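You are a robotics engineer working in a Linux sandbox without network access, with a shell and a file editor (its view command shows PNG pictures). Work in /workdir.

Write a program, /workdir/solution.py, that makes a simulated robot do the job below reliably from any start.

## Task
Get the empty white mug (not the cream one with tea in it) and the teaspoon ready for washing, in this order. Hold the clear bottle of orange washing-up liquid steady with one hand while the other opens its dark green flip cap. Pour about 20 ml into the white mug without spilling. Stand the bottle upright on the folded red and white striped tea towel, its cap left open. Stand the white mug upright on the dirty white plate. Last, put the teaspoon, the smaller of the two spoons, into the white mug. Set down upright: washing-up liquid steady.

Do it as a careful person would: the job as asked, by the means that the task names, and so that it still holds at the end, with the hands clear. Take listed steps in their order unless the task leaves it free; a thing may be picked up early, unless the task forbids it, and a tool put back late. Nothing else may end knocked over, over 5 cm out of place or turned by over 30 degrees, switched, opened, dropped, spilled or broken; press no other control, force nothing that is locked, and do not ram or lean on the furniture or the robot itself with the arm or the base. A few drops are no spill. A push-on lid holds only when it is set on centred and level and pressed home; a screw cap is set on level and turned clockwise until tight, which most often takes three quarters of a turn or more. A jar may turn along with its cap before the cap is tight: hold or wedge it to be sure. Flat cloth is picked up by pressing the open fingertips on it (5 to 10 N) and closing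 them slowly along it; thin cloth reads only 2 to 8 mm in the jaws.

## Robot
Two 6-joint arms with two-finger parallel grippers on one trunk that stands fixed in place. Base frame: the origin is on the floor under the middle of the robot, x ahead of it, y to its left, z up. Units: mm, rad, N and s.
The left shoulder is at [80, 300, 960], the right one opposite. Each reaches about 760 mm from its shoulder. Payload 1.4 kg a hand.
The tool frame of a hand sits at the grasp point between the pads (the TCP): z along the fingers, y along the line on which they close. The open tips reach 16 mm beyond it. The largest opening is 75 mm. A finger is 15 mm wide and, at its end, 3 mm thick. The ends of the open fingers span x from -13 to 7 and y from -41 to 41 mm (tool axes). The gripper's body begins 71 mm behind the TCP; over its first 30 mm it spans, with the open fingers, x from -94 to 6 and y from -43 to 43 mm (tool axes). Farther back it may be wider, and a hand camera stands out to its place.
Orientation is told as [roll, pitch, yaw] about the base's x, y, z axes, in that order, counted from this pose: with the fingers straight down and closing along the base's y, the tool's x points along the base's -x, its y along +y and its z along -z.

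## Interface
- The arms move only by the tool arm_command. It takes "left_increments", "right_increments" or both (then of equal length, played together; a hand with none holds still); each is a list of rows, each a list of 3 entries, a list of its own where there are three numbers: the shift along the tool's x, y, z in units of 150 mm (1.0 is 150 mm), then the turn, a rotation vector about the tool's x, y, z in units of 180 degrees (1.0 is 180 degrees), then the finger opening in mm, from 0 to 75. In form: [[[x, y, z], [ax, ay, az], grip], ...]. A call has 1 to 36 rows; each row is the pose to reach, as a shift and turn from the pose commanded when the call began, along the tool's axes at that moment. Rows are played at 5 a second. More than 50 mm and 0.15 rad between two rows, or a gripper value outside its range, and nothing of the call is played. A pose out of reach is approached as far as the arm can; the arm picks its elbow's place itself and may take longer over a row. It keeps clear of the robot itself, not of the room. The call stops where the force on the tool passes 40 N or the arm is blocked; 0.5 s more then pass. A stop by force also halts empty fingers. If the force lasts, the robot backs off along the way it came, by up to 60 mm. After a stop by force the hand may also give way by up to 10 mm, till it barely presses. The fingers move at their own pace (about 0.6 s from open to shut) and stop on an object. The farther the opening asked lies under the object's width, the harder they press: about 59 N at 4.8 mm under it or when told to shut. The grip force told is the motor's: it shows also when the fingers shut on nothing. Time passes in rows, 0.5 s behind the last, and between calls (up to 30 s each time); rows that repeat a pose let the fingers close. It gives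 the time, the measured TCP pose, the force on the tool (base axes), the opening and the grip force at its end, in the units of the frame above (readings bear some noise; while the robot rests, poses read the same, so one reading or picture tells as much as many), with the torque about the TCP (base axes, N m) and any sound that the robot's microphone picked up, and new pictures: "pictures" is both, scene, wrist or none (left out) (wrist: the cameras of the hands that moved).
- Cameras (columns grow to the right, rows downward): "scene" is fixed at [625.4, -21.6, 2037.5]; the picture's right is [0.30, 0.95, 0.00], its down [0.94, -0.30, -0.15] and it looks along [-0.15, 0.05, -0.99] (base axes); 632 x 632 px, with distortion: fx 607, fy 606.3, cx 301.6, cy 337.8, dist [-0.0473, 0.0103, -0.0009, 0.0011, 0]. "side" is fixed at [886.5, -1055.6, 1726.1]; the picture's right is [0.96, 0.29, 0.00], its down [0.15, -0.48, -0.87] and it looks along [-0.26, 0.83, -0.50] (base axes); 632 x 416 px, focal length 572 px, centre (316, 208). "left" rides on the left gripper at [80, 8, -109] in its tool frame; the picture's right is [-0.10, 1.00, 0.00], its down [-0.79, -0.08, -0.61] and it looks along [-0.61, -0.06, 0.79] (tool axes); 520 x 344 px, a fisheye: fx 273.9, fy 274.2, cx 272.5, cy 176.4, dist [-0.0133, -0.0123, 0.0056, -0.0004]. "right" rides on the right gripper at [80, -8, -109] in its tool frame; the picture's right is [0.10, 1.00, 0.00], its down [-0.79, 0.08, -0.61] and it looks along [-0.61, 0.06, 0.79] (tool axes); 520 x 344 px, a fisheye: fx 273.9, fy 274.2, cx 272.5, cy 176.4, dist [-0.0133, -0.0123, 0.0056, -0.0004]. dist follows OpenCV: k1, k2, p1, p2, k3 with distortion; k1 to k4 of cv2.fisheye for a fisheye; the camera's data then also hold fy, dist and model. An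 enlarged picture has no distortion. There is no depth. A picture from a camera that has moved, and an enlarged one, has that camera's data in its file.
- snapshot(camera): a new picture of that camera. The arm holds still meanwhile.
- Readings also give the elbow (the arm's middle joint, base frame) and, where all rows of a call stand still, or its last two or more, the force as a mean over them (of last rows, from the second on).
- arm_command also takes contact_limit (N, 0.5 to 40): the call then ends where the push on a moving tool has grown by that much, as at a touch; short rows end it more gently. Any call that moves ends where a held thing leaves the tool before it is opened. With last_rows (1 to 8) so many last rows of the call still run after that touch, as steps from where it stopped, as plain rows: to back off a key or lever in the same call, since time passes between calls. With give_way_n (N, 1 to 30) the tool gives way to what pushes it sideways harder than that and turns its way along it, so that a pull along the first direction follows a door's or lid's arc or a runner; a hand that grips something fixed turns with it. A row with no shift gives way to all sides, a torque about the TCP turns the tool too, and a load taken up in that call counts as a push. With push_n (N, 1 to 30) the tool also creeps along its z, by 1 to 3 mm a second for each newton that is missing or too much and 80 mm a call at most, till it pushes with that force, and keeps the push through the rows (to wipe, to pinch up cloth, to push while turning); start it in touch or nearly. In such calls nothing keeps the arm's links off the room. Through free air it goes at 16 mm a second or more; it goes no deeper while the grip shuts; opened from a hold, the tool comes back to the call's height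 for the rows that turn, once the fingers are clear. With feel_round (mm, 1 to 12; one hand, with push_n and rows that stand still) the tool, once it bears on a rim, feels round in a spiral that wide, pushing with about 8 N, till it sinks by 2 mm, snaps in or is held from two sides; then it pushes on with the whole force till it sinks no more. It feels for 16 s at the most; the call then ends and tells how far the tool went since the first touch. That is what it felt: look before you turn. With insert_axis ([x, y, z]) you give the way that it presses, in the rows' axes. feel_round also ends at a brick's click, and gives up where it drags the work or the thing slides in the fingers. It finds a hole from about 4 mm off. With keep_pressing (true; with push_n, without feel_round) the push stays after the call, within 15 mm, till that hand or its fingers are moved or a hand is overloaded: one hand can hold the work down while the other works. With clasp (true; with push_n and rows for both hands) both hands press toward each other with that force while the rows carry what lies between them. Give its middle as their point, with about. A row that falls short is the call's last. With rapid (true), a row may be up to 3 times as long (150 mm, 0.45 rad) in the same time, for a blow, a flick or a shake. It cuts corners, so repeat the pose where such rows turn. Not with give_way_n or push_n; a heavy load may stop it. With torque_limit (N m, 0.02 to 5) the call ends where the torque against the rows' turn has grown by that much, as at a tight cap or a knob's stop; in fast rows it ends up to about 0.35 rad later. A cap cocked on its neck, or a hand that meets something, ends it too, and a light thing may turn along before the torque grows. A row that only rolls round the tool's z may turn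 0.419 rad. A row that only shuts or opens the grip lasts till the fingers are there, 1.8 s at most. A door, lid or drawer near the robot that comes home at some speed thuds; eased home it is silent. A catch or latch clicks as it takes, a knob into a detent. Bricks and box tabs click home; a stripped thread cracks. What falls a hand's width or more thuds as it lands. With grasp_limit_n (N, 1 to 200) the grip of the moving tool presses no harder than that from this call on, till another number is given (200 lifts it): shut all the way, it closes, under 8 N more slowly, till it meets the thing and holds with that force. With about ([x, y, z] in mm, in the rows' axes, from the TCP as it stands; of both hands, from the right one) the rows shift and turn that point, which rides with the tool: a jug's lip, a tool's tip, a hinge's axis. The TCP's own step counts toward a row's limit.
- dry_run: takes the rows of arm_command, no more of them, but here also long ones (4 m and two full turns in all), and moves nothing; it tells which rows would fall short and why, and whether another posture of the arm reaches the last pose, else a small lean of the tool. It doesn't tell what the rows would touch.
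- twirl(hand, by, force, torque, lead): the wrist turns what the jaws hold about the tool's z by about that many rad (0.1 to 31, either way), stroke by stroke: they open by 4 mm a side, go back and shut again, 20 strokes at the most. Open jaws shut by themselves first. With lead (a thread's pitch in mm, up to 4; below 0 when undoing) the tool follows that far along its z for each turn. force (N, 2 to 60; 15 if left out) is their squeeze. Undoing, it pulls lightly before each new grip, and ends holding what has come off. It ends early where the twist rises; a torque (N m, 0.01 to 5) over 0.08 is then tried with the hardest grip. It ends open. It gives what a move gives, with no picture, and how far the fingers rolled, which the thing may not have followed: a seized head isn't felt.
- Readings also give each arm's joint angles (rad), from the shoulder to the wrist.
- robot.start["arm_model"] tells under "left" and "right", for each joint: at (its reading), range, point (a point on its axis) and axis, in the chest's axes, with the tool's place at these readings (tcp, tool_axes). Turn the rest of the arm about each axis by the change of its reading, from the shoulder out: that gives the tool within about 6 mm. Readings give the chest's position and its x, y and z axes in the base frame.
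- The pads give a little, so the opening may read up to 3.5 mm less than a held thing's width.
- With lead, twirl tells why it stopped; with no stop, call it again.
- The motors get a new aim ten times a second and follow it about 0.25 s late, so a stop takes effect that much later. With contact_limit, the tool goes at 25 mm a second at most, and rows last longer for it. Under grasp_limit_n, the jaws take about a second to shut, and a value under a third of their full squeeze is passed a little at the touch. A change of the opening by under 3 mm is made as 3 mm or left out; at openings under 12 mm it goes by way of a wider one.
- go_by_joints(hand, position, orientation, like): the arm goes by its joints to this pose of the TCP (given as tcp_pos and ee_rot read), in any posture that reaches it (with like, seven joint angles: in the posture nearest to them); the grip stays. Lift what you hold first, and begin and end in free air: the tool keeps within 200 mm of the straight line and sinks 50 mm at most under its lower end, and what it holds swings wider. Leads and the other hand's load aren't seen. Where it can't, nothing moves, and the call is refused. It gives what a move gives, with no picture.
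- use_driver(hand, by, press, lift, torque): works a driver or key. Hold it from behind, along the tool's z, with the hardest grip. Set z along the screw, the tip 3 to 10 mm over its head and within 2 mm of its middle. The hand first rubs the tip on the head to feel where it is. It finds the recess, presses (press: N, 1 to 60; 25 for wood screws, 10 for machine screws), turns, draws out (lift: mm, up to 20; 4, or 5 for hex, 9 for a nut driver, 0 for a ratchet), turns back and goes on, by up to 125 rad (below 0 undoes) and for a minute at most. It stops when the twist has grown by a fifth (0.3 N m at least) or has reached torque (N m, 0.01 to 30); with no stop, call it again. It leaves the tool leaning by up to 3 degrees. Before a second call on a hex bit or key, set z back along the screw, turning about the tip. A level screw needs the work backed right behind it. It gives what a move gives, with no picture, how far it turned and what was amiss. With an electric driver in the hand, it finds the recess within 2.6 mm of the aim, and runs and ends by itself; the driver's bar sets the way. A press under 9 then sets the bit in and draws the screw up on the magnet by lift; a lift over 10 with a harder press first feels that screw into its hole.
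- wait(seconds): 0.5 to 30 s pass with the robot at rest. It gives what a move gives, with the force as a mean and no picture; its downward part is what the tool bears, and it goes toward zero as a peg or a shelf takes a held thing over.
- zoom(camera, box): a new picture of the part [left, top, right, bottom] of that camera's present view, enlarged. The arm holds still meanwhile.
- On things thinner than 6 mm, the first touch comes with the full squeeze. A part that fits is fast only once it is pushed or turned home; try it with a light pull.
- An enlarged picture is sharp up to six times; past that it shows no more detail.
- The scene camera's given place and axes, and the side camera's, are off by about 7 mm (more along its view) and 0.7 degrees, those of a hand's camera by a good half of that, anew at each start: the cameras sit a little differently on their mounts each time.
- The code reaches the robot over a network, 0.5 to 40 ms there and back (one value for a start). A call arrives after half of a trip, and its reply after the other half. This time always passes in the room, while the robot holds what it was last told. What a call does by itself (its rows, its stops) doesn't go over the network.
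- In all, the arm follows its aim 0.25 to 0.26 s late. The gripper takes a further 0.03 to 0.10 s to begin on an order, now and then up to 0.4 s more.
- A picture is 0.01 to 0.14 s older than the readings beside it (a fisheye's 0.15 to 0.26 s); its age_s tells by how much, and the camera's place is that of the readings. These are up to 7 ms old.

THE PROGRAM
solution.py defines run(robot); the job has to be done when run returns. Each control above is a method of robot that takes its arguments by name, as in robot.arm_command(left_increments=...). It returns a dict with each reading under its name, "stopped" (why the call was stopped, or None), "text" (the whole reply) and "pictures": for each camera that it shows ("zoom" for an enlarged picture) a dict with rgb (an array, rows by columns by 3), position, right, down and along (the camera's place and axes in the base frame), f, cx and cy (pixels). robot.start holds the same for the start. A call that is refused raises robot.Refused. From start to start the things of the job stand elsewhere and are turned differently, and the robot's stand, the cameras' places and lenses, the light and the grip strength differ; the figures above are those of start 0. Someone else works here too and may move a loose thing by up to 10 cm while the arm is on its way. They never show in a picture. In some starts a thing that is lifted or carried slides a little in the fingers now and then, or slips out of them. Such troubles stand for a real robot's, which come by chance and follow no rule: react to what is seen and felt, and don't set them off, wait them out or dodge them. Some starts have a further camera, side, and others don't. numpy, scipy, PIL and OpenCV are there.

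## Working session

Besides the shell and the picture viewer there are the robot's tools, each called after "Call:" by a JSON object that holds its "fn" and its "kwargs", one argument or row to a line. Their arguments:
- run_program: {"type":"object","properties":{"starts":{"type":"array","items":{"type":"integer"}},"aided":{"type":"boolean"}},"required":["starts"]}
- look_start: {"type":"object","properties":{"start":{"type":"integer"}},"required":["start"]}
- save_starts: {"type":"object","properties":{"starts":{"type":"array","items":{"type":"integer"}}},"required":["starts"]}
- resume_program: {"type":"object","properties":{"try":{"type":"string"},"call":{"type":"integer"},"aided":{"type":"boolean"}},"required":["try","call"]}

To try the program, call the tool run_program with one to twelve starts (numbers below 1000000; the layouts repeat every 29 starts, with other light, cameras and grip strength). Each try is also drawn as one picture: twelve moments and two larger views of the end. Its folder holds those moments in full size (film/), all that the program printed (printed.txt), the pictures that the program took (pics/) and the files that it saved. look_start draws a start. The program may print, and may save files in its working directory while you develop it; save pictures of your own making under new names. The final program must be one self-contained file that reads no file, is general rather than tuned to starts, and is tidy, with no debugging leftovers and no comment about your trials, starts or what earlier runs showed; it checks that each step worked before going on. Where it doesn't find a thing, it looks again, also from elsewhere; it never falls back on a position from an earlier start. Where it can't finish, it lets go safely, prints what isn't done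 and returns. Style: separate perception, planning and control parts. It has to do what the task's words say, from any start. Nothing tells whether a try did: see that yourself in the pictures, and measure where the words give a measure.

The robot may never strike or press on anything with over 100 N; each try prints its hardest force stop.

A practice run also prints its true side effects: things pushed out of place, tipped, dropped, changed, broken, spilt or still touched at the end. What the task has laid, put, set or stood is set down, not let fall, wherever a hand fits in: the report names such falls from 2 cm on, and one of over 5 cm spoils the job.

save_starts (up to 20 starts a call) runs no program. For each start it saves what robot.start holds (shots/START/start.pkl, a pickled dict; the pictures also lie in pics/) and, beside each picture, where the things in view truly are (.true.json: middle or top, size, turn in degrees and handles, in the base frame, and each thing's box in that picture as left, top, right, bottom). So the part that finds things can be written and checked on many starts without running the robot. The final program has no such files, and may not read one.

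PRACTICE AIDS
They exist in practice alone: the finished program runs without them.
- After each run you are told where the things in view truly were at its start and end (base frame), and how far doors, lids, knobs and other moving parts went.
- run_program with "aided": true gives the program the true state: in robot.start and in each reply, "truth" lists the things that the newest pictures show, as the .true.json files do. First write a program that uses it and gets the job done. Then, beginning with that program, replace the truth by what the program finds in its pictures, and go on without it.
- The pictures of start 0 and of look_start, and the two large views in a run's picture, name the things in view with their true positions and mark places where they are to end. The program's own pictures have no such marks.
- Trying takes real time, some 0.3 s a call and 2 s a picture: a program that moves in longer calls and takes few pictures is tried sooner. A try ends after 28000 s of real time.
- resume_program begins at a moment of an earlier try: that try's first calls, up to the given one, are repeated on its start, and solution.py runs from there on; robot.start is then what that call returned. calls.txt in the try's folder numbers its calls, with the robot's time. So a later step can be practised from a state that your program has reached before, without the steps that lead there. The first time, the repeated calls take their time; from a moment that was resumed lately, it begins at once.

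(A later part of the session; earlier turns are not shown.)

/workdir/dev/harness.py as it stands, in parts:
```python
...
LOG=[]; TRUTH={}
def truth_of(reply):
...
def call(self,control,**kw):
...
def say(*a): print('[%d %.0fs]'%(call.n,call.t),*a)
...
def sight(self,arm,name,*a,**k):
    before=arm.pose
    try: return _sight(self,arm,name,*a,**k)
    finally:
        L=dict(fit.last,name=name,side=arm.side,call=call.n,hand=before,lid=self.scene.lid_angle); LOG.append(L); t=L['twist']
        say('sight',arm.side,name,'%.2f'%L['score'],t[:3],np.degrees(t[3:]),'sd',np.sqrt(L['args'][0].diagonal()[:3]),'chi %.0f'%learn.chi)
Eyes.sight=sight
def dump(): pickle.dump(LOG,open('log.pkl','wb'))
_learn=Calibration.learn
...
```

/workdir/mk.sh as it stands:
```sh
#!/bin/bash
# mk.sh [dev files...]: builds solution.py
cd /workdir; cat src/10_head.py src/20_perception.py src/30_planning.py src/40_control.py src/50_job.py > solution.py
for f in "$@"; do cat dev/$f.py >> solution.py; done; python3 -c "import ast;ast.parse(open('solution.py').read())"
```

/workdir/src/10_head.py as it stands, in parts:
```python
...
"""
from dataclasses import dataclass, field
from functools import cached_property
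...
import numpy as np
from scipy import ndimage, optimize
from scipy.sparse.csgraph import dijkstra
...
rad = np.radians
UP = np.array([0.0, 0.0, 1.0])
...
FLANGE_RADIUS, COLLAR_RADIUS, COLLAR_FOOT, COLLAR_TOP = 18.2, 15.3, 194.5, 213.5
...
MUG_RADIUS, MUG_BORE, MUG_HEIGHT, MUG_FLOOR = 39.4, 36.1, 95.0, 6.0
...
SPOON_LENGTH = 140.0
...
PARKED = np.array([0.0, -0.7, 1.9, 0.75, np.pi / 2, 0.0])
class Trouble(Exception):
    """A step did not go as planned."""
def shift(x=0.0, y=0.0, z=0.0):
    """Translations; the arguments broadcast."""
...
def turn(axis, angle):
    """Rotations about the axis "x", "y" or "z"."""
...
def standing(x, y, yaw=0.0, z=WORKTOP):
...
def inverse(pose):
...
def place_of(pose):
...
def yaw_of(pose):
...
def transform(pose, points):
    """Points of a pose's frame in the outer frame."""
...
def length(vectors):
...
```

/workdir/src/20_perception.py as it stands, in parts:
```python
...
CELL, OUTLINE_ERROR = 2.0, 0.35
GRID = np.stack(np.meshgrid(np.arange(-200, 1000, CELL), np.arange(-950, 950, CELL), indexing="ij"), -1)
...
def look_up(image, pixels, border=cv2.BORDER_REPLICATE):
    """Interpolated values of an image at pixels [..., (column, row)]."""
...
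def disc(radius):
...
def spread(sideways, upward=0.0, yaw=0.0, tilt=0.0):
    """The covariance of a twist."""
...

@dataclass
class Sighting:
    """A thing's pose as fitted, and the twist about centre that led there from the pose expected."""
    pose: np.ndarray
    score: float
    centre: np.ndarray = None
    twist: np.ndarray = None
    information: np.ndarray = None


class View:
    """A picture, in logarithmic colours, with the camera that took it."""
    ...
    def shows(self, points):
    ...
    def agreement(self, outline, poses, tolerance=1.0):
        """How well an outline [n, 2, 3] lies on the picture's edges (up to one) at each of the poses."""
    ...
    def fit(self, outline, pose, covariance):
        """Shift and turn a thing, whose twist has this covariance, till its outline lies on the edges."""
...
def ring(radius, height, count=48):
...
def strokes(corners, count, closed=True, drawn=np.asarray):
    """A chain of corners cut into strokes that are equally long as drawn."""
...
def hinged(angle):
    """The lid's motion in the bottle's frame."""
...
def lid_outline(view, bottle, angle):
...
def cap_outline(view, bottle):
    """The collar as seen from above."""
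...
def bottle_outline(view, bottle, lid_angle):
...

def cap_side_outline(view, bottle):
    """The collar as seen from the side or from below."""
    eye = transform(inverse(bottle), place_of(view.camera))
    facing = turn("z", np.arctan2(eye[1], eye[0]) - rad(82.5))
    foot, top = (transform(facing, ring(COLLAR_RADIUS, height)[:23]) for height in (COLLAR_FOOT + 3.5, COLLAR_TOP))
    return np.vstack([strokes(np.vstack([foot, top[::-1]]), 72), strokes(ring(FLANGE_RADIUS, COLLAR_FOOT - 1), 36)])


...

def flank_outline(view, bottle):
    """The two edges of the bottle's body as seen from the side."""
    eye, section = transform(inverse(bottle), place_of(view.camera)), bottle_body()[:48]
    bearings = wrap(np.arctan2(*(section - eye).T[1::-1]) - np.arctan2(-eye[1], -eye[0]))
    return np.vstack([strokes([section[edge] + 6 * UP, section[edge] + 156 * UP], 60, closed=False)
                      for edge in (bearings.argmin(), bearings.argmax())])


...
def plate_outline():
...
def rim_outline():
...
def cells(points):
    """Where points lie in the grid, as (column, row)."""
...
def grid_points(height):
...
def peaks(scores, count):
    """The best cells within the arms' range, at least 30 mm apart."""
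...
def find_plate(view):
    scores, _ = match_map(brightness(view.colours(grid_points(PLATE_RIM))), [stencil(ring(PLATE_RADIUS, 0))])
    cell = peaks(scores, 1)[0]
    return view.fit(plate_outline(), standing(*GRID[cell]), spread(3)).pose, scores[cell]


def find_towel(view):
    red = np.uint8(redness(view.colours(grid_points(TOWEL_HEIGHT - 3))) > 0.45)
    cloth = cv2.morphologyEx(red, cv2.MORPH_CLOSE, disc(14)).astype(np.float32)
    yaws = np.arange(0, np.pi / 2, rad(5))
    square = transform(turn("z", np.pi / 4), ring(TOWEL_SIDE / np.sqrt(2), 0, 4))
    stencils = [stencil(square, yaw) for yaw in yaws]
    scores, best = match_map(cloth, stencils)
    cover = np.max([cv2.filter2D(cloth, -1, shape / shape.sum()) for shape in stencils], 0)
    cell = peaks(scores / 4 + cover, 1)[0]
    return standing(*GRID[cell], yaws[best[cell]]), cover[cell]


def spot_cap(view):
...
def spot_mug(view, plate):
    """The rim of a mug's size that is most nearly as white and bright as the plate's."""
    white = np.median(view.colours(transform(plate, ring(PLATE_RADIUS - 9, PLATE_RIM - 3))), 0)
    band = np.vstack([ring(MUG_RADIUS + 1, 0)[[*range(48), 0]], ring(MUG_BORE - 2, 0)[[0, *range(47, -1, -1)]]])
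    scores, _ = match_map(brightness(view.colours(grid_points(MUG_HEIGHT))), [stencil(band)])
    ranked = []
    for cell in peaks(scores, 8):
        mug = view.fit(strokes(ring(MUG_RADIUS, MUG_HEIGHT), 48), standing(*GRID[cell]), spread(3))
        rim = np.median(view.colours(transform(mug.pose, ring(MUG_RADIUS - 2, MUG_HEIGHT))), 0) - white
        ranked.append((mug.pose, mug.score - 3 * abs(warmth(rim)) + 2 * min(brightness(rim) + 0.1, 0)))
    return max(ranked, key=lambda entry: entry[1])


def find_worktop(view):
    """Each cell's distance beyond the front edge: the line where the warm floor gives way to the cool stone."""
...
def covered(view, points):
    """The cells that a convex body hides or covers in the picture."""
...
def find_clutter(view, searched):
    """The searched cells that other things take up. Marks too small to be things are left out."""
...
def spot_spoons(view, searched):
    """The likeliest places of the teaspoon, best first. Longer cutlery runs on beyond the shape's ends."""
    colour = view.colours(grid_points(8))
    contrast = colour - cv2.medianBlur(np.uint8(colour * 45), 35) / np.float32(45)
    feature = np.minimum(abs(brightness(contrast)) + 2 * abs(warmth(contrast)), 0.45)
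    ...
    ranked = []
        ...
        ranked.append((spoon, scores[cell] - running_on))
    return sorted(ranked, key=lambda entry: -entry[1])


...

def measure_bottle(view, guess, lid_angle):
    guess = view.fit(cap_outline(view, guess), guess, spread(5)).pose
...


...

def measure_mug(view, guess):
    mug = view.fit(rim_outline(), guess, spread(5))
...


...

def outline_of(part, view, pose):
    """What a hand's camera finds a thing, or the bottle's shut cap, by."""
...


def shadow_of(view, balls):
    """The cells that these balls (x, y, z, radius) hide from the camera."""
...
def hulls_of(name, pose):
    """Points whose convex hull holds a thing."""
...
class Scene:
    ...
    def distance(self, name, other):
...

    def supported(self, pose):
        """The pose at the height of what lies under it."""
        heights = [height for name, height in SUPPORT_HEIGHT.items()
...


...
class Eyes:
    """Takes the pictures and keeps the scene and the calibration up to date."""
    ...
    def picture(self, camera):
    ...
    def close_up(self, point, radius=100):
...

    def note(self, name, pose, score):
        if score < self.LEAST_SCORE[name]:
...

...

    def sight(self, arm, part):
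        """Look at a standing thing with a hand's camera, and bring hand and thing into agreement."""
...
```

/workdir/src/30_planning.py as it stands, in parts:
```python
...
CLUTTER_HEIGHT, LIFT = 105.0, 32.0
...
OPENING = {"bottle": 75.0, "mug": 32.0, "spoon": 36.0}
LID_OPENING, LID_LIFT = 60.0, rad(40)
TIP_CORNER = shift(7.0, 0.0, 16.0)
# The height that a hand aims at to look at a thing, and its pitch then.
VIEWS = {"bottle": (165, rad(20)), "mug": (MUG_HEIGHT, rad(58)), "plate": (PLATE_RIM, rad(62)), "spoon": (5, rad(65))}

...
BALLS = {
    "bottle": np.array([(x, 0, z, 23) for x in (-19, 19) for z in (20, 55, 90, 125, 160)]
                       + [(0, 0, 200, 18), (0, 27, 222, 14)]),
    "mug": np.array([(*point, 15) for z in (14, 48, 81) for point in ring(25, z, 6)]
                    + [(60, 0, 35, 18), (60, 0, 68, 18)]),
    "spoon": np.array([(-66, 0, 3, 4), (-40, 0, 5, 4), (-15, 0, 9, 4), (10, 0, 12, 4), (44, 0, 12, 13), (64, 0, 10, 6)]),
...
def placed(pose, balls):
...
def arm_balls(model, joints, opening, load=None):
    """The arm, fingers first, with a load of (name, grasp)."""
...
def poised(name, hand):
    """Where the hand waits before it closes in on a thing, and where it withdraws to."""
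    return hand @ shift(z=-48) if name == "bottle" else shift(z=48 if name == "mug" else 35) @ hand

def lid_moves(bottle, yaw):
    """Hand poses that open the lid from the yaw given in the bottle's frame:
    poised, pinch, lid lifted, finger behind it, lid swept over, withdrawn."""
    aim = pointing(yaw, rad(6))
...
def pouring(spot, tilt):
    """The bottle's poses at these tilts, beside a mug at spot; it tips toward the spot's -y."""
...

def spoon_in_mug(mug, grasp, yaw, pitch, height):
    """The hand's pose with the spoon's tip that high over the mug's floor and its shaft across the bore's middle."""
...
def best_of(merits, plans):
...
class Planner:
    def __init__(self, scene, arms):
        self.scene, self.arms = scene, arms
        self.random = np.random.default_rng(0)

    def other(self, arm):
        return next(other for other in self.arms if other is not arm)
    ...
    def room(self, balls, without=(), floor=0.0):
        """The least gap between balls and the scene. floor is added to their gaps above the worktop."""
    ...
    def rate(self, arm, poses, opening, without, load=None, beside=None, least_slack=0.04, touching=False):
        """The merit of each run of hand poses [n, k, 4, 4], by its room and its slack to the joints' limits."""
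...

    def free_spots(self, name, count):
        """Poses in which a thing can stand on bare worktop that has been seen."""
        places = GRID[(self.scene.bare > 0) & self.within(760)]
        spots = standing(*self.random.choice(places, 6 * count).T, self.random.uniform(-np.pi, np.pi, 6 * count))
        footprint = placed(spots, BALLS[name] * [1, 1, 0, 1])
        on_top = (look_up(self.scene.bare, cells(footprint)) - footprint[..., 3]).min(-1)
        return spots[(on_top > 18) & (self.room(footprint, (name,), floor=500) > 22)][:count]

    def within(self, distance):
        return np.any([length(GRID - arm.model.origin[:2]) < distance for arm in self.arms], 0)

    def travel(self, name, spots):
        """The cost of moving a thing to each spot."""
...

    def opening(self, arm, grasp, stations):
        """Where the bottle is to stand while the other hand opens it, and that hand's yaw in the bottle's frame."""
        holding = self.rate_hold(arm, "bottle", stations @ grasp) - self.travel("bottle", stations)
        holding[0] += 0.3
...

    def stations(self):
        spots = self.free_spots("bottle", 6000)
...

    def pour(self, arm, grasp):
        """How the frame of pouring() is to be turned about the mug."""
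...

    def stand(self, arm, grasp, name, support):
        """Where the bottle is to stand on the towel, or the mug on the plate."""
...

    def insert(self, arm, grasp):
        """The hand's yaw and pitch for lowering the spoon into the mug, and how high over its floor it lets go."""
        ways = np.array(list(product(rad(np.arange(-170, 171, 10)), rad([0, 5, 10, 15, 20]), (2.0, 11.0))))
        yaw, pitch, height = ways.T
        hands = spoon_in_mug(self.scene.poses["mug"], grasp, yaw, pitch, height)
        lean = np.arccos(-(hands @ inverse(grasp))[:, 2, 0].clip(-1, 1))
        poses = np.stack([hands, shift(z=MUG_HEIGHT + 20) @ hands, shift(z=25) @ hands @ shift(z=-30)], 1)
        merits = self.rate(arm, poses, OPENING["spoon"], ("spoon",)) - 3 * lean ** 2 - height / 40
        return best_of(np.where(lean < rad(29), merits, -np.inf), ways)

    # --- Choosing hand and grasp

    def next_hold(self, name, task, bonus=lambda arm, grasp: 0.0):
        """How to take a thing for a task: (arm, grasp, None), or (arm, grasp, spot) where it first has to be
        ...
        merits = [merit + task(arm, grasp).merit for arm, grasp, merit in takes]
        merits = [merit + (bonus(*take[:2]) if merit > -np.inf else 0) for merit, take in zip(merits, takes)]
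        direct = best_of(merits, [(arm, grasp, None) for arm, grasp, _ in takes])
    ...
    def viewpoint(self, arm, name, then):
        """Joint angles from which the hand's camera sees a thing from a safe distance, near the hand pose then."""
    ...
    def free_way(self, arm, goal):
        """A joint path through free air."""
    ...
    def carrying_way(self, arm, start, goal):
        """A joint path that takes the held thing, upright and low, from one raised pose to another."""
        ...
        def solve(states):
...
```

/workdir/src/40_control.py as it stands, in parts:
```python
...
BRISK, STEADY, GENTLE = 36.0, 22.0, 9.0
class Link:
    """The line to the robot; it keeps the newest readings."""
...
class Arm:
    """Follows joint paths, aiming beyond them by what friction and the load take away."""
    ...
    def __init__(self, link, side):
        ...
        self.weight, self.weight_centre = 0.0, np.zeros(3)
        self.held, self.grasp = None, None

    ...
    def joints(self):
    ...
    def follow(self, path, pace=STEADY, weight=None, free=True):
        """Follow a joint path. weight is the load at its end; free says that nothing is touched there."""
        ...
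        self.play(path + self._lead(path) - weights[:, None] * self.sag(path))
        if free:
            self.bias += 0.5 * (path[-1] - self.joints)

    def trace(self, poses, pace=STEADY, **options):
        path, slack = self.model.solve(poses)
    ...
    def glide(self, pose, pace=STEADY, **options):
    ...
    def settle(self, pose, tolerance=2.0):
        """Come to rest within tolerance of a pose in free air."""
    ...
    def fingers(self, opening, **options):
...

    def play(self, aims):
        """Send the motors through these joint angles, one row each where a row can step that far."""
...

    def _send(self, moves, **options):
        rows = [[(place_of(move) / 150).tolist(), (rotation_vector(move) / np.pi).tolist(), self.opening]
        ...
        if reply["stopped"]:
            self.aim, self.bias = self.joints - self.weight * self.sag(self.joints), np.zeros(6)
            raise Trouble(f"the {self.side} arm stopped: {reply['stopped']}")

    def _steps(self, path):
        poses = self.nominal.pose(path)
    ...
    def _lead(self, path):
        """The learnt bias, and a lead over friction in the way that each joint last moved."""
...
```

View /workdir/view/a.png

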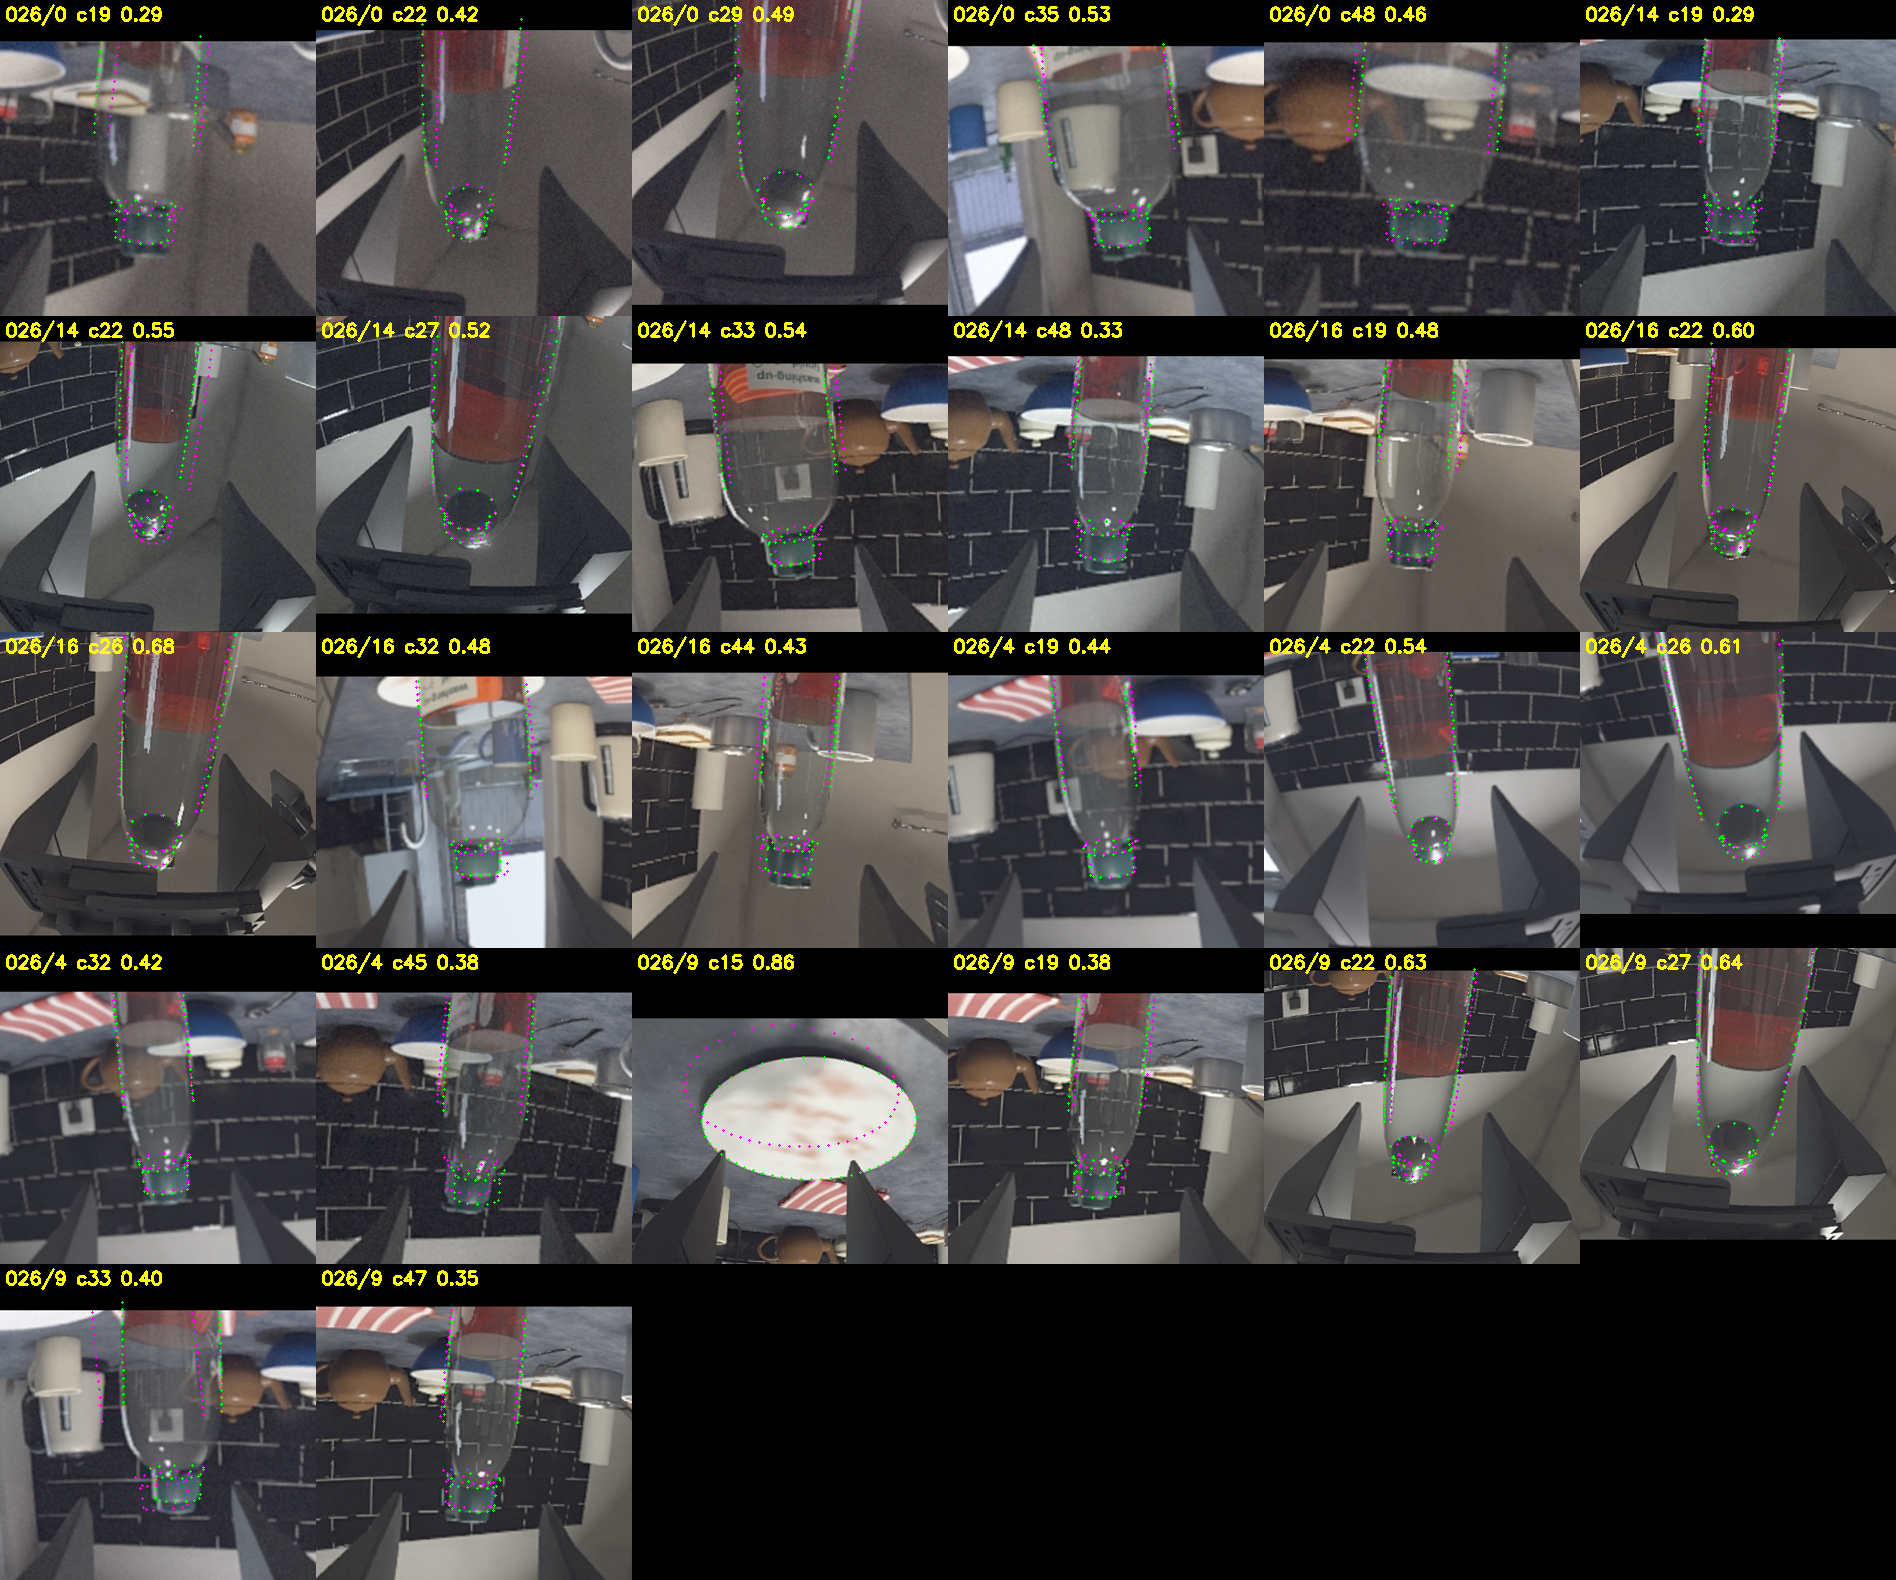

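```bash
cd /workdir && export PYTHONPATH=$PYTHONPATH:.; python3 - <<'EOF'
s=open('src/20_perception.py').read()
old=s[s.index('def cap_side_outline'):s.index('def flank_outline')]
new='''def near_side(view, bottle, radius, height):
    """The half of a ring round the bottle's axis that faces the camera."""
    eye = transform(inverse(bottle), place_of(view.camera))
    return transform(turn("z", np.arctan2(eye[1], eye[0]) - rad(82.5)), ring(radius, height)[:23])


def collar_side_outline(view, bottle):
    foot, top = near_side(view, bottle, COLLAR_RADIUS, 197.8), near_side(view, bottle, 14.5, 213.9)
    return np.vstack([strokes(np.vstack([foot, top[::-1]]), 72), strokes(ring(15.7, 192.7), 30)])


def lid_side_outline(view, bottle):
    top = near_side(view, bottle, 11.9, 221.6)
    return strokes([top[0] - 4 * UP, *top, top[-1] - 4 * UP], 36, closed=False)


'''
s=s.replace(old,new).replace('cap_side_outline','collar_side_outline')
old=s[s.index('def measure_bottle'):s.index('def measure_mug')]
new='''def measure_bottle(view, guess):
    """The bottle's pose and its lid's angle."""
    guess = view.fit(cap_outline(view, guess), guess, spread(14)).pose
    sightings = []
    for lid in rad([0, 45, 85, 115, 145]):
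        turned = guess @ turn("z", rad(np.arange(0, 360, 4)))
        best = max(turned, key=lambda pose: view.agreement(bottle_outline(view, pose, lid), pose, 2.0))
        for pose in best @ turn("z", np.array([0, np.pi] if lid == 0 else [0])):
            sightings.append(replace(view.fit(bottle_outline(view, pose, lid), pose, spread(1, yaw=0.05)), lid=lid))
    return max(sightings, key=lambda sighting: sighting.score)


'''
s=s.replace(old,new)
s=s.replace("    information: np.ndarray = None\n","    information: np.ndarray = None\n    lid: float = None\n")
old=s[s.index('    def note(self'):s.index('    def sight(self')]
new='''    def note(self, name, sighting):
        if sighting.score < self.LEAST_SCORE[name]:
            raise Trouble(f"the {name} is not to be seen")
        self.scene.poses[name] = sighting.pose
        if sighting.lid is not None:
            self.scene.lid_angle = sighting.lid

    def inspect(self, name, guesses=()):
        """Look closely where a thing was last and where else it may be, and note the best sighting."""
        measure, height = CLOSE_LOOKS[name]
        last = [self.scene.poses[name]] if name in self.scene.poses else []
        elsewhere = [self.scene.supported(guess) for guess in guesses
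                     if not last or length(place_of(guess - last[0])[:2]) > 6]
        sightings = [measure(self.close_up(transform(guess, height * UP)), guess) for guess in last + elsewhere]
        self.note(name, max(sightings, key=lambda sighting: sighting.score))

    def survey(self, robot_balls, without=()):
        """Find the things, and what else is on the worktop, with the scene camera."""
        scene, view = self.scene, View(self.picture("scene"))
        self.overview = view
        self.note("plate", find_plate(view))
        self.note("towel", find_towel(view))
        if "bottle" not in without:
            self.inspect("bottle", [spot_cap(view)])
        if "mug" not in without:
            self.inspect("mug", [spot_mug(view, scene.poses["plate"])])
        worktop = find_worktop(view)
        seen = (worktop > 0) & view.shows(grid_points(0)) & (shadow_of(view, robot_balls) == 0)

        def searched(*names):
            taken = np.max([covered(view, hulls_of(name, scene.poses[name])) for name in names], 0)
            return seen & (worktop > 10) & (cv2.dilate(taken, disc(12)) == 0)
        if "spoon" not in without:
            self.inspect("spoon", spot_spoons(view, searched("plate", "towel", "bottle", "mug"))[:1])
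        clutter = find_clutter(view, searched(*scene.poses))
        scene.clutter, scene.bare = (np.float32(ndimage.distance_transform_edt(region) * CELL)
                                     for region in (~clutter, seen & ~clutter))

    def watch_pouring(self, arm):
        """Look from above at the mug and at the tilted bottle's cap beside it."""
        bottle = arm.pose @ inverse(arm.grasp)
        view = self.close_up((transform(bottle, COLLAR_TOP * UP) + transform(self.scene.poses["mug"], MUG_HEIGHT * UP)) / 2)
        mug = view.fit(rim_outline(), self.scene.poses["mug"], spread(4))
        if mug.score < 0.25:
            raise Trouble("the mug is not where it was")
        self.scene.poses["mug"] = mug.pose
        cap = view.fit(np.vstack([cap_outline(view, bottle), lid_outline(view, bottle, self.scene.lid_angle)]), bottle,
                       spread(7, 5, 0.04, 0.04))
        if cap.score < 0.25:
            raise Trouble("the bottle's cap is not where it should be")
        arm.grasp = inverse(shift(*cap.twist[:2]) @ bottle) @ arm.pose

'''
s=s.replace(old,new)
s=s.replace('''    return view.fit(plate_outline(), standing(*GRID[cell]), spread(3)).pose, scores[cell]''','''    return Sighting(view.fit(plate_outline(), standing(*GRID[cell]), spread(3)).pose, scores[cell])''')
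s=s.replace("    return standing(*GRID[cell], yaws[best[cell]]), cover[cell]","    return Sighting(standing(*GRID[cell], yaws[best[cell]]), cover[cell])")
s=s.replace('''    cell = peaks(scores, 1)[0]
    return standing(*GRID[cell]), scores[cell]''','''    return standing(*GRID[peaks(scores, 1)[0]])''')
s=s.replace("    return max(ranked, key=lambda entry: entry[1])\n\n\ndef find_worktop","    return max(ranked, key=lambda entry: entry[1])[0]\n\n\ndef find_worktop")
s=s.replace("    return sorted(ranked, key=lambda entry: -entry[1])","    return [spoon for spoon, _ in sorted(ranked, key=lambda entry: -entry[1])]")
s=s.replace('''def outline_of(part''','''# How a thing is measured in an enlarged picture, and the height which that picture is centred on.
CLOSE_LOOKS = {"bottle": (measure_bottle, 150), "mug": (measure_mug, 70), "spoon": (measure_spoon, 0)}


def outline_of(part''')
s=s.replace('''    def supported(self, pose):
        """The pose at the height of what lies under it."""''','''    def supported(self, pose):
        """The pose, upright, at the height of what lies under it."""''')
open('src/20_perception.py','w').write(s)

s=open('src/10_head.py').read()
s=s.replace("import dataclass, field","import dataclass, field, replace").replace("from scipy import ndimage, optimize","from scipy import ndimage")
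open('src/10_head.py','w').write(s)

s=open('src/30_planning.py').read()
s=s.replace('"bottle": (165, rad(20))','"bottle": (135, rad(25))')
old=s[s.index('def spoon_in_mug'):s.index('@dataclass\nclass Choice')]
new='''def spoon_in_mug(mug, toward, lean, spin, height):
    """The spoon's poses over the mug and in it, its tip that high over the floor and leaning toward a yaw."""
    hanging = turn("y", np.pi / 2 - lean) @ turn("x", spin) @ shift(-SPOON_LENGTH / 2, 0, -10)
    tips = np.stack([shift(0 * lean, 0, MUG_HEIGHT + 22), shift(36 * np.tan(lean), 0, MUG_FLOOR + height)], -3)
    return (shift(*place_of(mug)) @ turn("z", toward))[..., None, :, :] @ tips @ hanging[..., None, :, :]


'''
s=s.replace(old,new)
old=s[s.index('    def insert(self'):s.index('    # --- Choosing hand')]
new='''    def insert(self, arm, grasp):
        """How the spoon goes into the mug: the arguments of spoon_in_mug()."""
        leanings = [(0, 0)] + list(product(rad(np.arange(0, 360, 45)), rad([10, 20])))
        ways = np.array([(*leaning, spin, height) for leaning, spin, height in
                         product(leanings, rad(np.arange(0, 360, 15)), (1.0, 12.0))])
        over, inside = np.moveaxis(spoon_in_mug(self.scene.poses["mug"], *ways.T) @ grasp, 1, 0)
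        poses = np.stack([over, inside, poised("spoon in mug", inside)], 1)
        return best_of(self.rate(arm, poses, OPENING["spoon"], ("spoon",)) - 3 * ways[:, 1] ** 2 - ways[:, 3] / 30, ways)

'''
s=s.replace(old,new)
s=s.replace('''    return hand @ shift(z=-48) if name == "bottle" else shift(z=48 if name == "mug" else 35) @ hand''','''    back, up = {"bottle": (48, 0), "mug": (0, 48), "spoon": (0, 35), "spoon in mug": (40, 25)}[name]
    return shift(z=up) @ hand @ shift(z=-back)''')
open('src/30_planning.py','w').write(s)

s=open('src/40_control.py').read()
old=s[s.index('        if free:'):s.index('    def trace')]
new='''        if free:
            self._learn(path[-1] - self.joints)

'''
s=s.replace(old,new)
s=s.replace('''    def _steps(self''','''    def _learn(self, miss):
        """Put a miss down to the load as far as it fits, and else to a bias of the joints."""
        if self.weight > 1:
            sag = self.sag(self.joints)
            extra = -0.6 * (sag @ miss) / (sag @ sag)
            self.weight, miss = self.weight + extra, miss + extra * sag
        self.bias += 0.5 * miss

    def _steps(self''')
old=s[s.index('    def play(self'):s.index('    def _send')]
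new='''    def play(self, aims, rapid=False):
        """Send the motors through these joint angles, one row each where a row can step that far."""
        aims = np.vstack([self.aim, aims])
        travel, spin = self._steps(aims)
        parts = np.ceil(np.maximum(travel / 48, spin / 0.145).clip(1e-9) / (3 if rapid else 1)).astype(int)
        rows = np.concatenate([np.linspace(a, b, n + 1)[1:] for a, b, n in zip(aims, aims[1:], parts)])
        for batch in np.array_split(rows, -(-len(rows) // self.ROWS_PER_CALL)):
            self._send(inverse(self.nominal.pose(self.aim)) @ self.nominal.pose(batch), rapid=rapid)
            self.aim = batch[-1]

    def beat(self, poses):
        """Pass through these poses at five a second."""
        path = self.model.solve(poses)[0]
        self.play(path + self._lead(path) - self.weight * self.sag(path), rapid=True)

'''
s=s.replace(old,new)
s=s.replace('''            self.aim, self.bias = self.joints - self.weight * self.sag(self.joints), np.zeros(6)
''','''            self.aim = self.joints + self.bias - self.weight * self.sag(self.joints)
''')
open('src/40_control.py','w').write(s)
EOF
cat > src/50_job.py <<'EOF'
# ======================================================================================
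# The job
# ======================================================================================

ROUNDS = 8
WEIGHT = {"bottle": 3.3, "mug": 2.6, "spoon": 0.0}
HELD_WIDTH = {"bottle": (36, 52), "mug": (1.0, 12), "spoon": (0.8, 13)}
LID_WIDTH = (24, 30.2)
DOSE, FLOW = 20.0, 8.5
READY_TILT, POURING_TILT = rad(72), rad(108)


class Job:
    def __init__(self, robot):
        self.link = Link(robot)
        self.arms = [Arm(self.link, side) for side in ("left", "right")]
        self.eyes = Eyes(self.link, self.arms)
        self.scene = self.eyes.scene
        self.planner = Planner(self.scene, self.arms)
        self.poured = self.spoon_in = False

    def run(self):
        self.stow()
        for _ in range(ROUNDS):
            try:
                self.clear_hands()
                self.survey()
                self.calibrate()
                while self.undone():
                    self.undone()[0][1]()
                return
            except Trouble as trouble:
                print(f"Looking again, as {trouble}.")
        try:
            self.clear_hands()
        except Trouble as trouble:
            print(f"The hands could not be cleared, as {trouble}.")
        print("Not done:", "; ".join(step for step, _ in self.undone()))

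    def undone(self):
        scene = self.scene
        known = len(scene.poses) == 5
        steps = [("open the cap", scene.lid_angle > rad(105), self.open_cap),
                 ("pour into the mug", self.poured, self.pour),
                 ("stand the bottle on the towel", known and self.stands("bottle", "towel", 55),
                  lambda: self.stand("bottle", "towel")),
                 ("stand the mug on the plate", known and self.stands("mug", "plate", 25),
                  lambda: self.stand("mug", "plate")),
                 ("put the teaspoon into the mug", self.spoon_in, self.put_spoon_in)]
        return [(step, action) for step, done, action in steps if not done]

    def stands(self, name, support, tolerance):
        return self.holder(name) is None and self.scene.distance(name, support) < tolerance

    def holder(self, name):
        return next((arm for arm in self.arms if arm.held == name), None)

    # --- The steps

    def open_cap(self):
        planner = self.planner
        holder, (station, yaw) = self.hold("bottle", planner.opening, then=planner.pour)
        if not np.allclose(station, self.scene.poses["bottle"]):
            self.set_down(holder, station)
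        opener = planner.other(holder)

        def move(name):
            return lid_moves(self.scene.poses["bottle"], yaw)[LID_MOVES.index(name)]
        opener.fingers(LID_OPENING)
        self.look_at(opener, "bottle", move("poised"))
        self.go(opener, move("poised"))
        self.eyes.sight(opener, "cap")
        opener.settle(move("poised"))
        if self.scene.lid_angle < rad(25):
            opener.glide(move("pinch"), GENTLE)
            self.eyes.sight(opener, "cap")
            opener.settle(move("pinch"), 1.2)
            opener.fingers(0)
            if not LID_WIDTH[0] < opener.gap < LID_WIDTH[1]:
                raise Trouble("the fingers missed the lid")
            opener.trace(self.scene.poses["bottle"] @ hinged(np.linspace(0, LID_LIFT, 12))
                         @ inverse(self.scene.poses["bottle"]) @ opener.pose, GENTLE, free=False)
            opener.fingers(LID_OPENING)
        opener.glide(move("behind"), GENTLE)
        opener.glide(move("swept"), GENTLE, free=False)
        opener.glide(move("withdrawn"))
        self.scene.lid_angle = rad(145)
        self.go(opener, PARKED)
        self.eyes.inspect("bottle")

    def pour(self):
        arm, spot = self.hold("bottle", self.planner.pour, then=self.planner.standing_on("bottle", "towel"))
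        beside = inverse(self.scene.poses["mug"]) @ spot

        def hands(tilts):
            return pouring(self.scene.poses["mug"] @ beside, np.asarray(tilts)) @ arm.grasp
        self.carry(arm, pouring(spot, np.zeros(1))[0])
        arm.trace(hands(np.linspace(0, rad(58), 20)))
        self.eyes.watch_pouring(arm)
        arm.settle(hands([READY_TILT])[0], 3)
        ramp = np.linspace(READY_TILT, POURING_TILT, 4)
        self.poured = True
        arm.beat(hands([*ramp[1:], *[POURING_TILT] * (round(5 * DOSE / FLOW) - 3), *ramp[-2::-1]]))
        arm.trace(hands(np.linspace(READY_TILT, 0, 25)))
        self.scene.poses["bottle"] = arm.pose @ inverse(arm.grasp)

    def stand(self, name, support):
        arm, spot = self.hold(name, self.planner.standing_on(name, support))
        self.set_down(arm, spot)
        self.let_go(arm)
        self.survey()

    def put_spoon_in(self):
        arm, way = self.hold("spoon", self.planner.insert)
        over, inside = spoon_in_mug(self.scene.poses["mug"], *way) @ arm.grasp
        self.lift(arm)
        self.go(arm, over)
        arm.settle(over)
        arm.glide(inside, GENTLE, free=False)
        arm.fingers(OPENING["spoon"])
        arm.held = None
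        arm.glide(poised("spoon in mug", inside))
        self.go(arm, PARKED)
        self.spoon_in = True

    # --- Handling things

    def hold(self, name, task, then=None):
        """Get a hold that serves a task, by way of new grasps where need be. Gives the arm and the task's plan."""
        for _ in range(6):
            arm, grasp, spot = self.planner.next_hold(name, task, then)
            if not arm.held:
                self.grip(arm, name, grasp)
            elif spot is None:
                return arm, task(arm, grasp).plan
            else:
                self.set_down(arm, spot)
                self.let_go(arm)
                self.survey()
        raise Trouble(f"no hold on the {name} would serve")

    def grip(self, arm, name, grasp):
        def hand():
            return self.scene.poses[name] @ grasp
        arm.fingers(OPENING[name])
        self.look_at(arm, name, hand())
        self.go(arm, poised(name, hand()))
        self.eyes.sight(arm, name)
        arm.settle(poised(name, hand()))
        if name == "spoon":
            arm.glide(shift(z=-7) @ hand(), GENTLE, free=False)
        else:
            arm.glide(hand(), GENTLE)
            if name == "bottle":
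                self.eyes.sight(arm, name)
            arm.settle(hand())
        arm.fingers(0)
        if not HELD_WIDTH[name][0] < arm.gap < HELD_WIDTH[name][1]:
            raise Trouble(f"the fingers missed the {name}")
        arm.held, arm.grasp, arm.lifted = name, grasp, False

    def lift(self, arm):
        if not arm.lifted:
            arm.lifted = True
            arm.weight_centre = transform(inverse(arm.grasp), 55 * UP)
            raised = shift(z=LIFT) @ self.scene.poses[arm.held] @ arm.grasp
            arm.glide(raised, GENTLE, weight=WEIGHT[arm.held])
            arm.settle(raised, 5)

    def carry(self, arm, goal):
        self.lift(arm)
        arm.follow(self.planner.carrying_way(arm, arm.pose @ inverse(arm.grasp), goal))
        self.scene.poses[arm.held] = goal

    def set_down(self, arm, spot):
        self.carry(arm, shift(z=LIFT - 6) @ spot)
        arm.settle(shift(z=LIFT - 6) @ spot @ arm.grasp, 3)
        arm.glide(shift(z=3) @ spot @ arm.grasp, GENTLE, free=False)
        arm.glide(shift(z=-4) @ spot @ arm.grasp, GENTLE / 4, weight=0.0, free=False)
        arm.lifted = False
        here = arm.pose @ inverse(arm.grasp)
        self.scene.poses[arm.held] = standing(*place_of(here)[:2], yaw_of(here), place_of(spot)[2])

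    def let_go(self, arm):
        name, arm.held = arm.held, None
        arm.fingers(OPENING[name])
        arm.glide(poised(name, self.scene.poses[name] @ arm.grasp), GENTLE)
        self.go(arm, PARKED)

    def clear_hands(self):
        for arm in self.arms:
            if arm.held:
                raise SystemExit
            if length(arm.joints - PARKED) > 0.2:
                arm.fingers(max(arm.opening, 32))
                arm.glide(shift(z=30) @ arm.pose @ shift(z=-30), GENTLE)
                self.go(arm, PARKED)

    # --- Moving and looking

    def stow(self):
        for arm in self.arms:
            arm.glide(shift(-30, 0, 125) @ arm.pose, BRISK)
            arm.follow(np.linspace(arm.joints, PARKED, 30), BRISK)

    def go(self, arm, goal):
        """Move through free air to joint angles or to a hand pose."""
        arm.follow(self.planner.free_way(arm, goal if goal.ndim == 1 else arm.model.solve(goal)[0]), BRISK)

    def survey(self):
        self.eyes.survey(np.vstack([arm_balls(arm.model, arm.joints, arm.gap) for arm in self.arms]),
                         [arm.held for arm in self.arms])

    def look_at(self, arm, name, then):
        self.go(arm, self.planner.viewpoint(arm, name, then))
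        self.eyes.sight(arm, name)

    def calibrate(self):
        for arm in self.arms:
            nearest = min(("plate", "mug"), key=lambda name: length(place_of(self.scene.poses[name]) - arm.model.origin))
            self.look_at(arm, nearest, arm.pose)
            self.go(arm, PARKED)


def run(robot):
    Job(robot).run()
EOF
python3 - <<'EOF'
s=open('/workdir/src/30_planning.py').read()
s=s.replace('''TIP_CORNER = shift''','''LID_MOVES = ("poised", "pinch", "lifted", "behind", "swept", "withdrawn")
TIP_CORNER = shift''')
s=s.replace('''    """Hand poses that open the lid from the yaw given in the bottle's frame:
    poised, pinch, lid lifted, finger behind it, lid swept over, withdrawn."""''','''    """The hand poses of LID_MOVES, from the yaw given in the bottle's frame: the lid is pinched and
    lifted, and then swept over with one finger."""''')
s=s.replace('''    def opening(self, arm, grasp, stations):
        """Where the bottle is to stand while the other hand opens it, and that hand's yaw in the bottle's frame."""
''','''    def opening(self, arm, grasp):
        """Where the bottle is to stand while the other hand opens it, and that hand's yaw in the bottle's frame."""
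        spots = self.free_spots("bottle", 6000)
        shared = np.all([length(place_of(spots) - each.model.origin) < 720 for each in self.arms], 0)
        stations = np.concatenate([self.scene.poses["bottle"][None], spots[shared]])
''')
old=s[s.index('    def stations(self)'):s.index('    def pour(self')]
s=s.replace(old,'')
old=s[s.index('    def free_spots'):s.index('    def within')]
new='''    def free_spots(self, name, count):
        """Poses in which a thing can stand on bare worktop that has been seen."""
        state = (name, count, id(self.scene.bare))
        if self.spots[0] != state:
            places = GRID[(self.scene.bare > 0) & self.within(760)]
            spots = standing(*self.random.choice(places, 6 * count).T, self.random.uniform(-np.pi, np.pi, 6 * count))
            footprint = placed(spots, BALLS[name] * [1, 1, 0, 1])
            on_top = (look_up(self.scene.bare, cells(footprint)) - footprint[..., 3]).min(-1)
            self.spots = state, spots[(on_top > 18) & (self.room(footprint, (name,), floor=500) > 22)][:count]
        return self.spots[1]

'''
s=s.replace(old,new).replace("        self.random = np.random.default_rng(0)\n","        self.random = np.random.default_rng(0)\n        self.spots = (None, None)\n")
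s=s.replace('''    def stand(self, arm, grasp, name, support):''','''    def standing_on(self, name, support):
        return lambda arm, grasp: self.stand(arm, grasp, name, support)

    def stand(self, arm, grasp, name, support):''')
s=s.replace("def next_hold(self, name, task, bonus=lambda arm, grasp: 0.0):","def next_hold(self, name, task, then=None):")
s=s.replace("merits = [merit + (bonus(*take[:2]) if merit > -np.inf else 0) for merit, take in zip(merits, takes)]","merits = [merit + 0.8 * bool(then and merit > -np.inf and then(*take[:2])) for merit, take in zip(merits, takes)]")
open('/workdir/src/30_planning.py','w').write(s)
s=open('/workdir/src/40_control.py').read()
s=s.replace("self.held, self.grasp = None, None","self.held, self.grasp, self.lifted = None, None, False")
open('/workdir/src/40_control.py','w').write(s)
EOF
cat >> dev/harness.py <<'EOF'
def T(name):
    t=TRUTH.get(name,{}); return '%s@%s y%s t%s'%(name,np.array(t.get('centre',[])).astype(int),t.get('yaw'),t.get('tilt'))
def desc(p): return '(%d,%d,%d,%d)'%(*place_of(p),np.degrees(yaw_of(p)))
def hd(p): return 'y%d p%d'%(np.degrees(np.arctan2(p[1,2],p[0,2])),np.degrees(np.arcsin(-p[2,2])))
def wrapm(cls,name,after):
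    old=getattr(cls,name)
    def new(self,*a,**k):
        r=old(self,*a,**k); after(self,r,*a,**k); return r
    setattr(cls,name,new)
_T=Trouble.__init__
def ti(self,*a): _T(self,*a); say('TROUBLE',*a)
Trouble.__init__=ti
wrapm(Job,'grip',lambda j,r,arm,name,g:say('gripped',arm.side,name,hd(arm.pose),'gap',arm.gap,'miss',place_of(inverse(j.scene.poses[name]@g)@arm.pose)))
wrapm(Job,'set_down',lambda j,r,arm,spot:say('set',arm.held,desc(spot),'miss',place_of(arm.pose@inverse(arm.grasp))-place_of(spot)))
wrapm(Eyes,'note',lambda e,r,name,s:name in('plate','towel') or say('note',name,desc(s.pose),'%.2f'%s.score,'' if s.lid is None else 'lid %d'%np.degrees(s.lid),T(name)))
_lift=Job.lift
def lift(self,arm):
    was=arm.lifted; _lift(self,arm)
    if not was: say('lifted',arm.held,'w %.1f'%arm.weight,'z',(arm.pose@inverse(arm.grasp))[2,3].round(),'gap',arm.gap)
Job.lift=lift
_wp=Eyes.watch_pouring
def wp(self,arm):
    try: _wp(self,arm)
    finally: L=dict(fit.last,name='pour',call=call.n); LOG.append(L); say('watch %.2f'%L['score'],L['twist'][:3],np.degrees(L['twist'][3:]))
Eyes.watch_pouring=wp
wrapm(Arm,'fingers',lambda a,r,o,**k:o==0 and say('shut',a.gap))
def run(robot):
    truth_of(robot.start); t0=time.process_time()
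    try: j=Job(robot); j.run()
    except SystemExit: pass
    finally: dump(); say('cpu %.0f'%(time.process_time()-t0))
EOF
sed -i "s/        say('sight'/        if L['score']<.4 or learn.chi>12 or LOUD: say('sight'/; s/^LOG=\[\]; /LOUD=1; LOG=[]; /" dev/harness.py
./mk.sh harness
```

```text
(no output)
```

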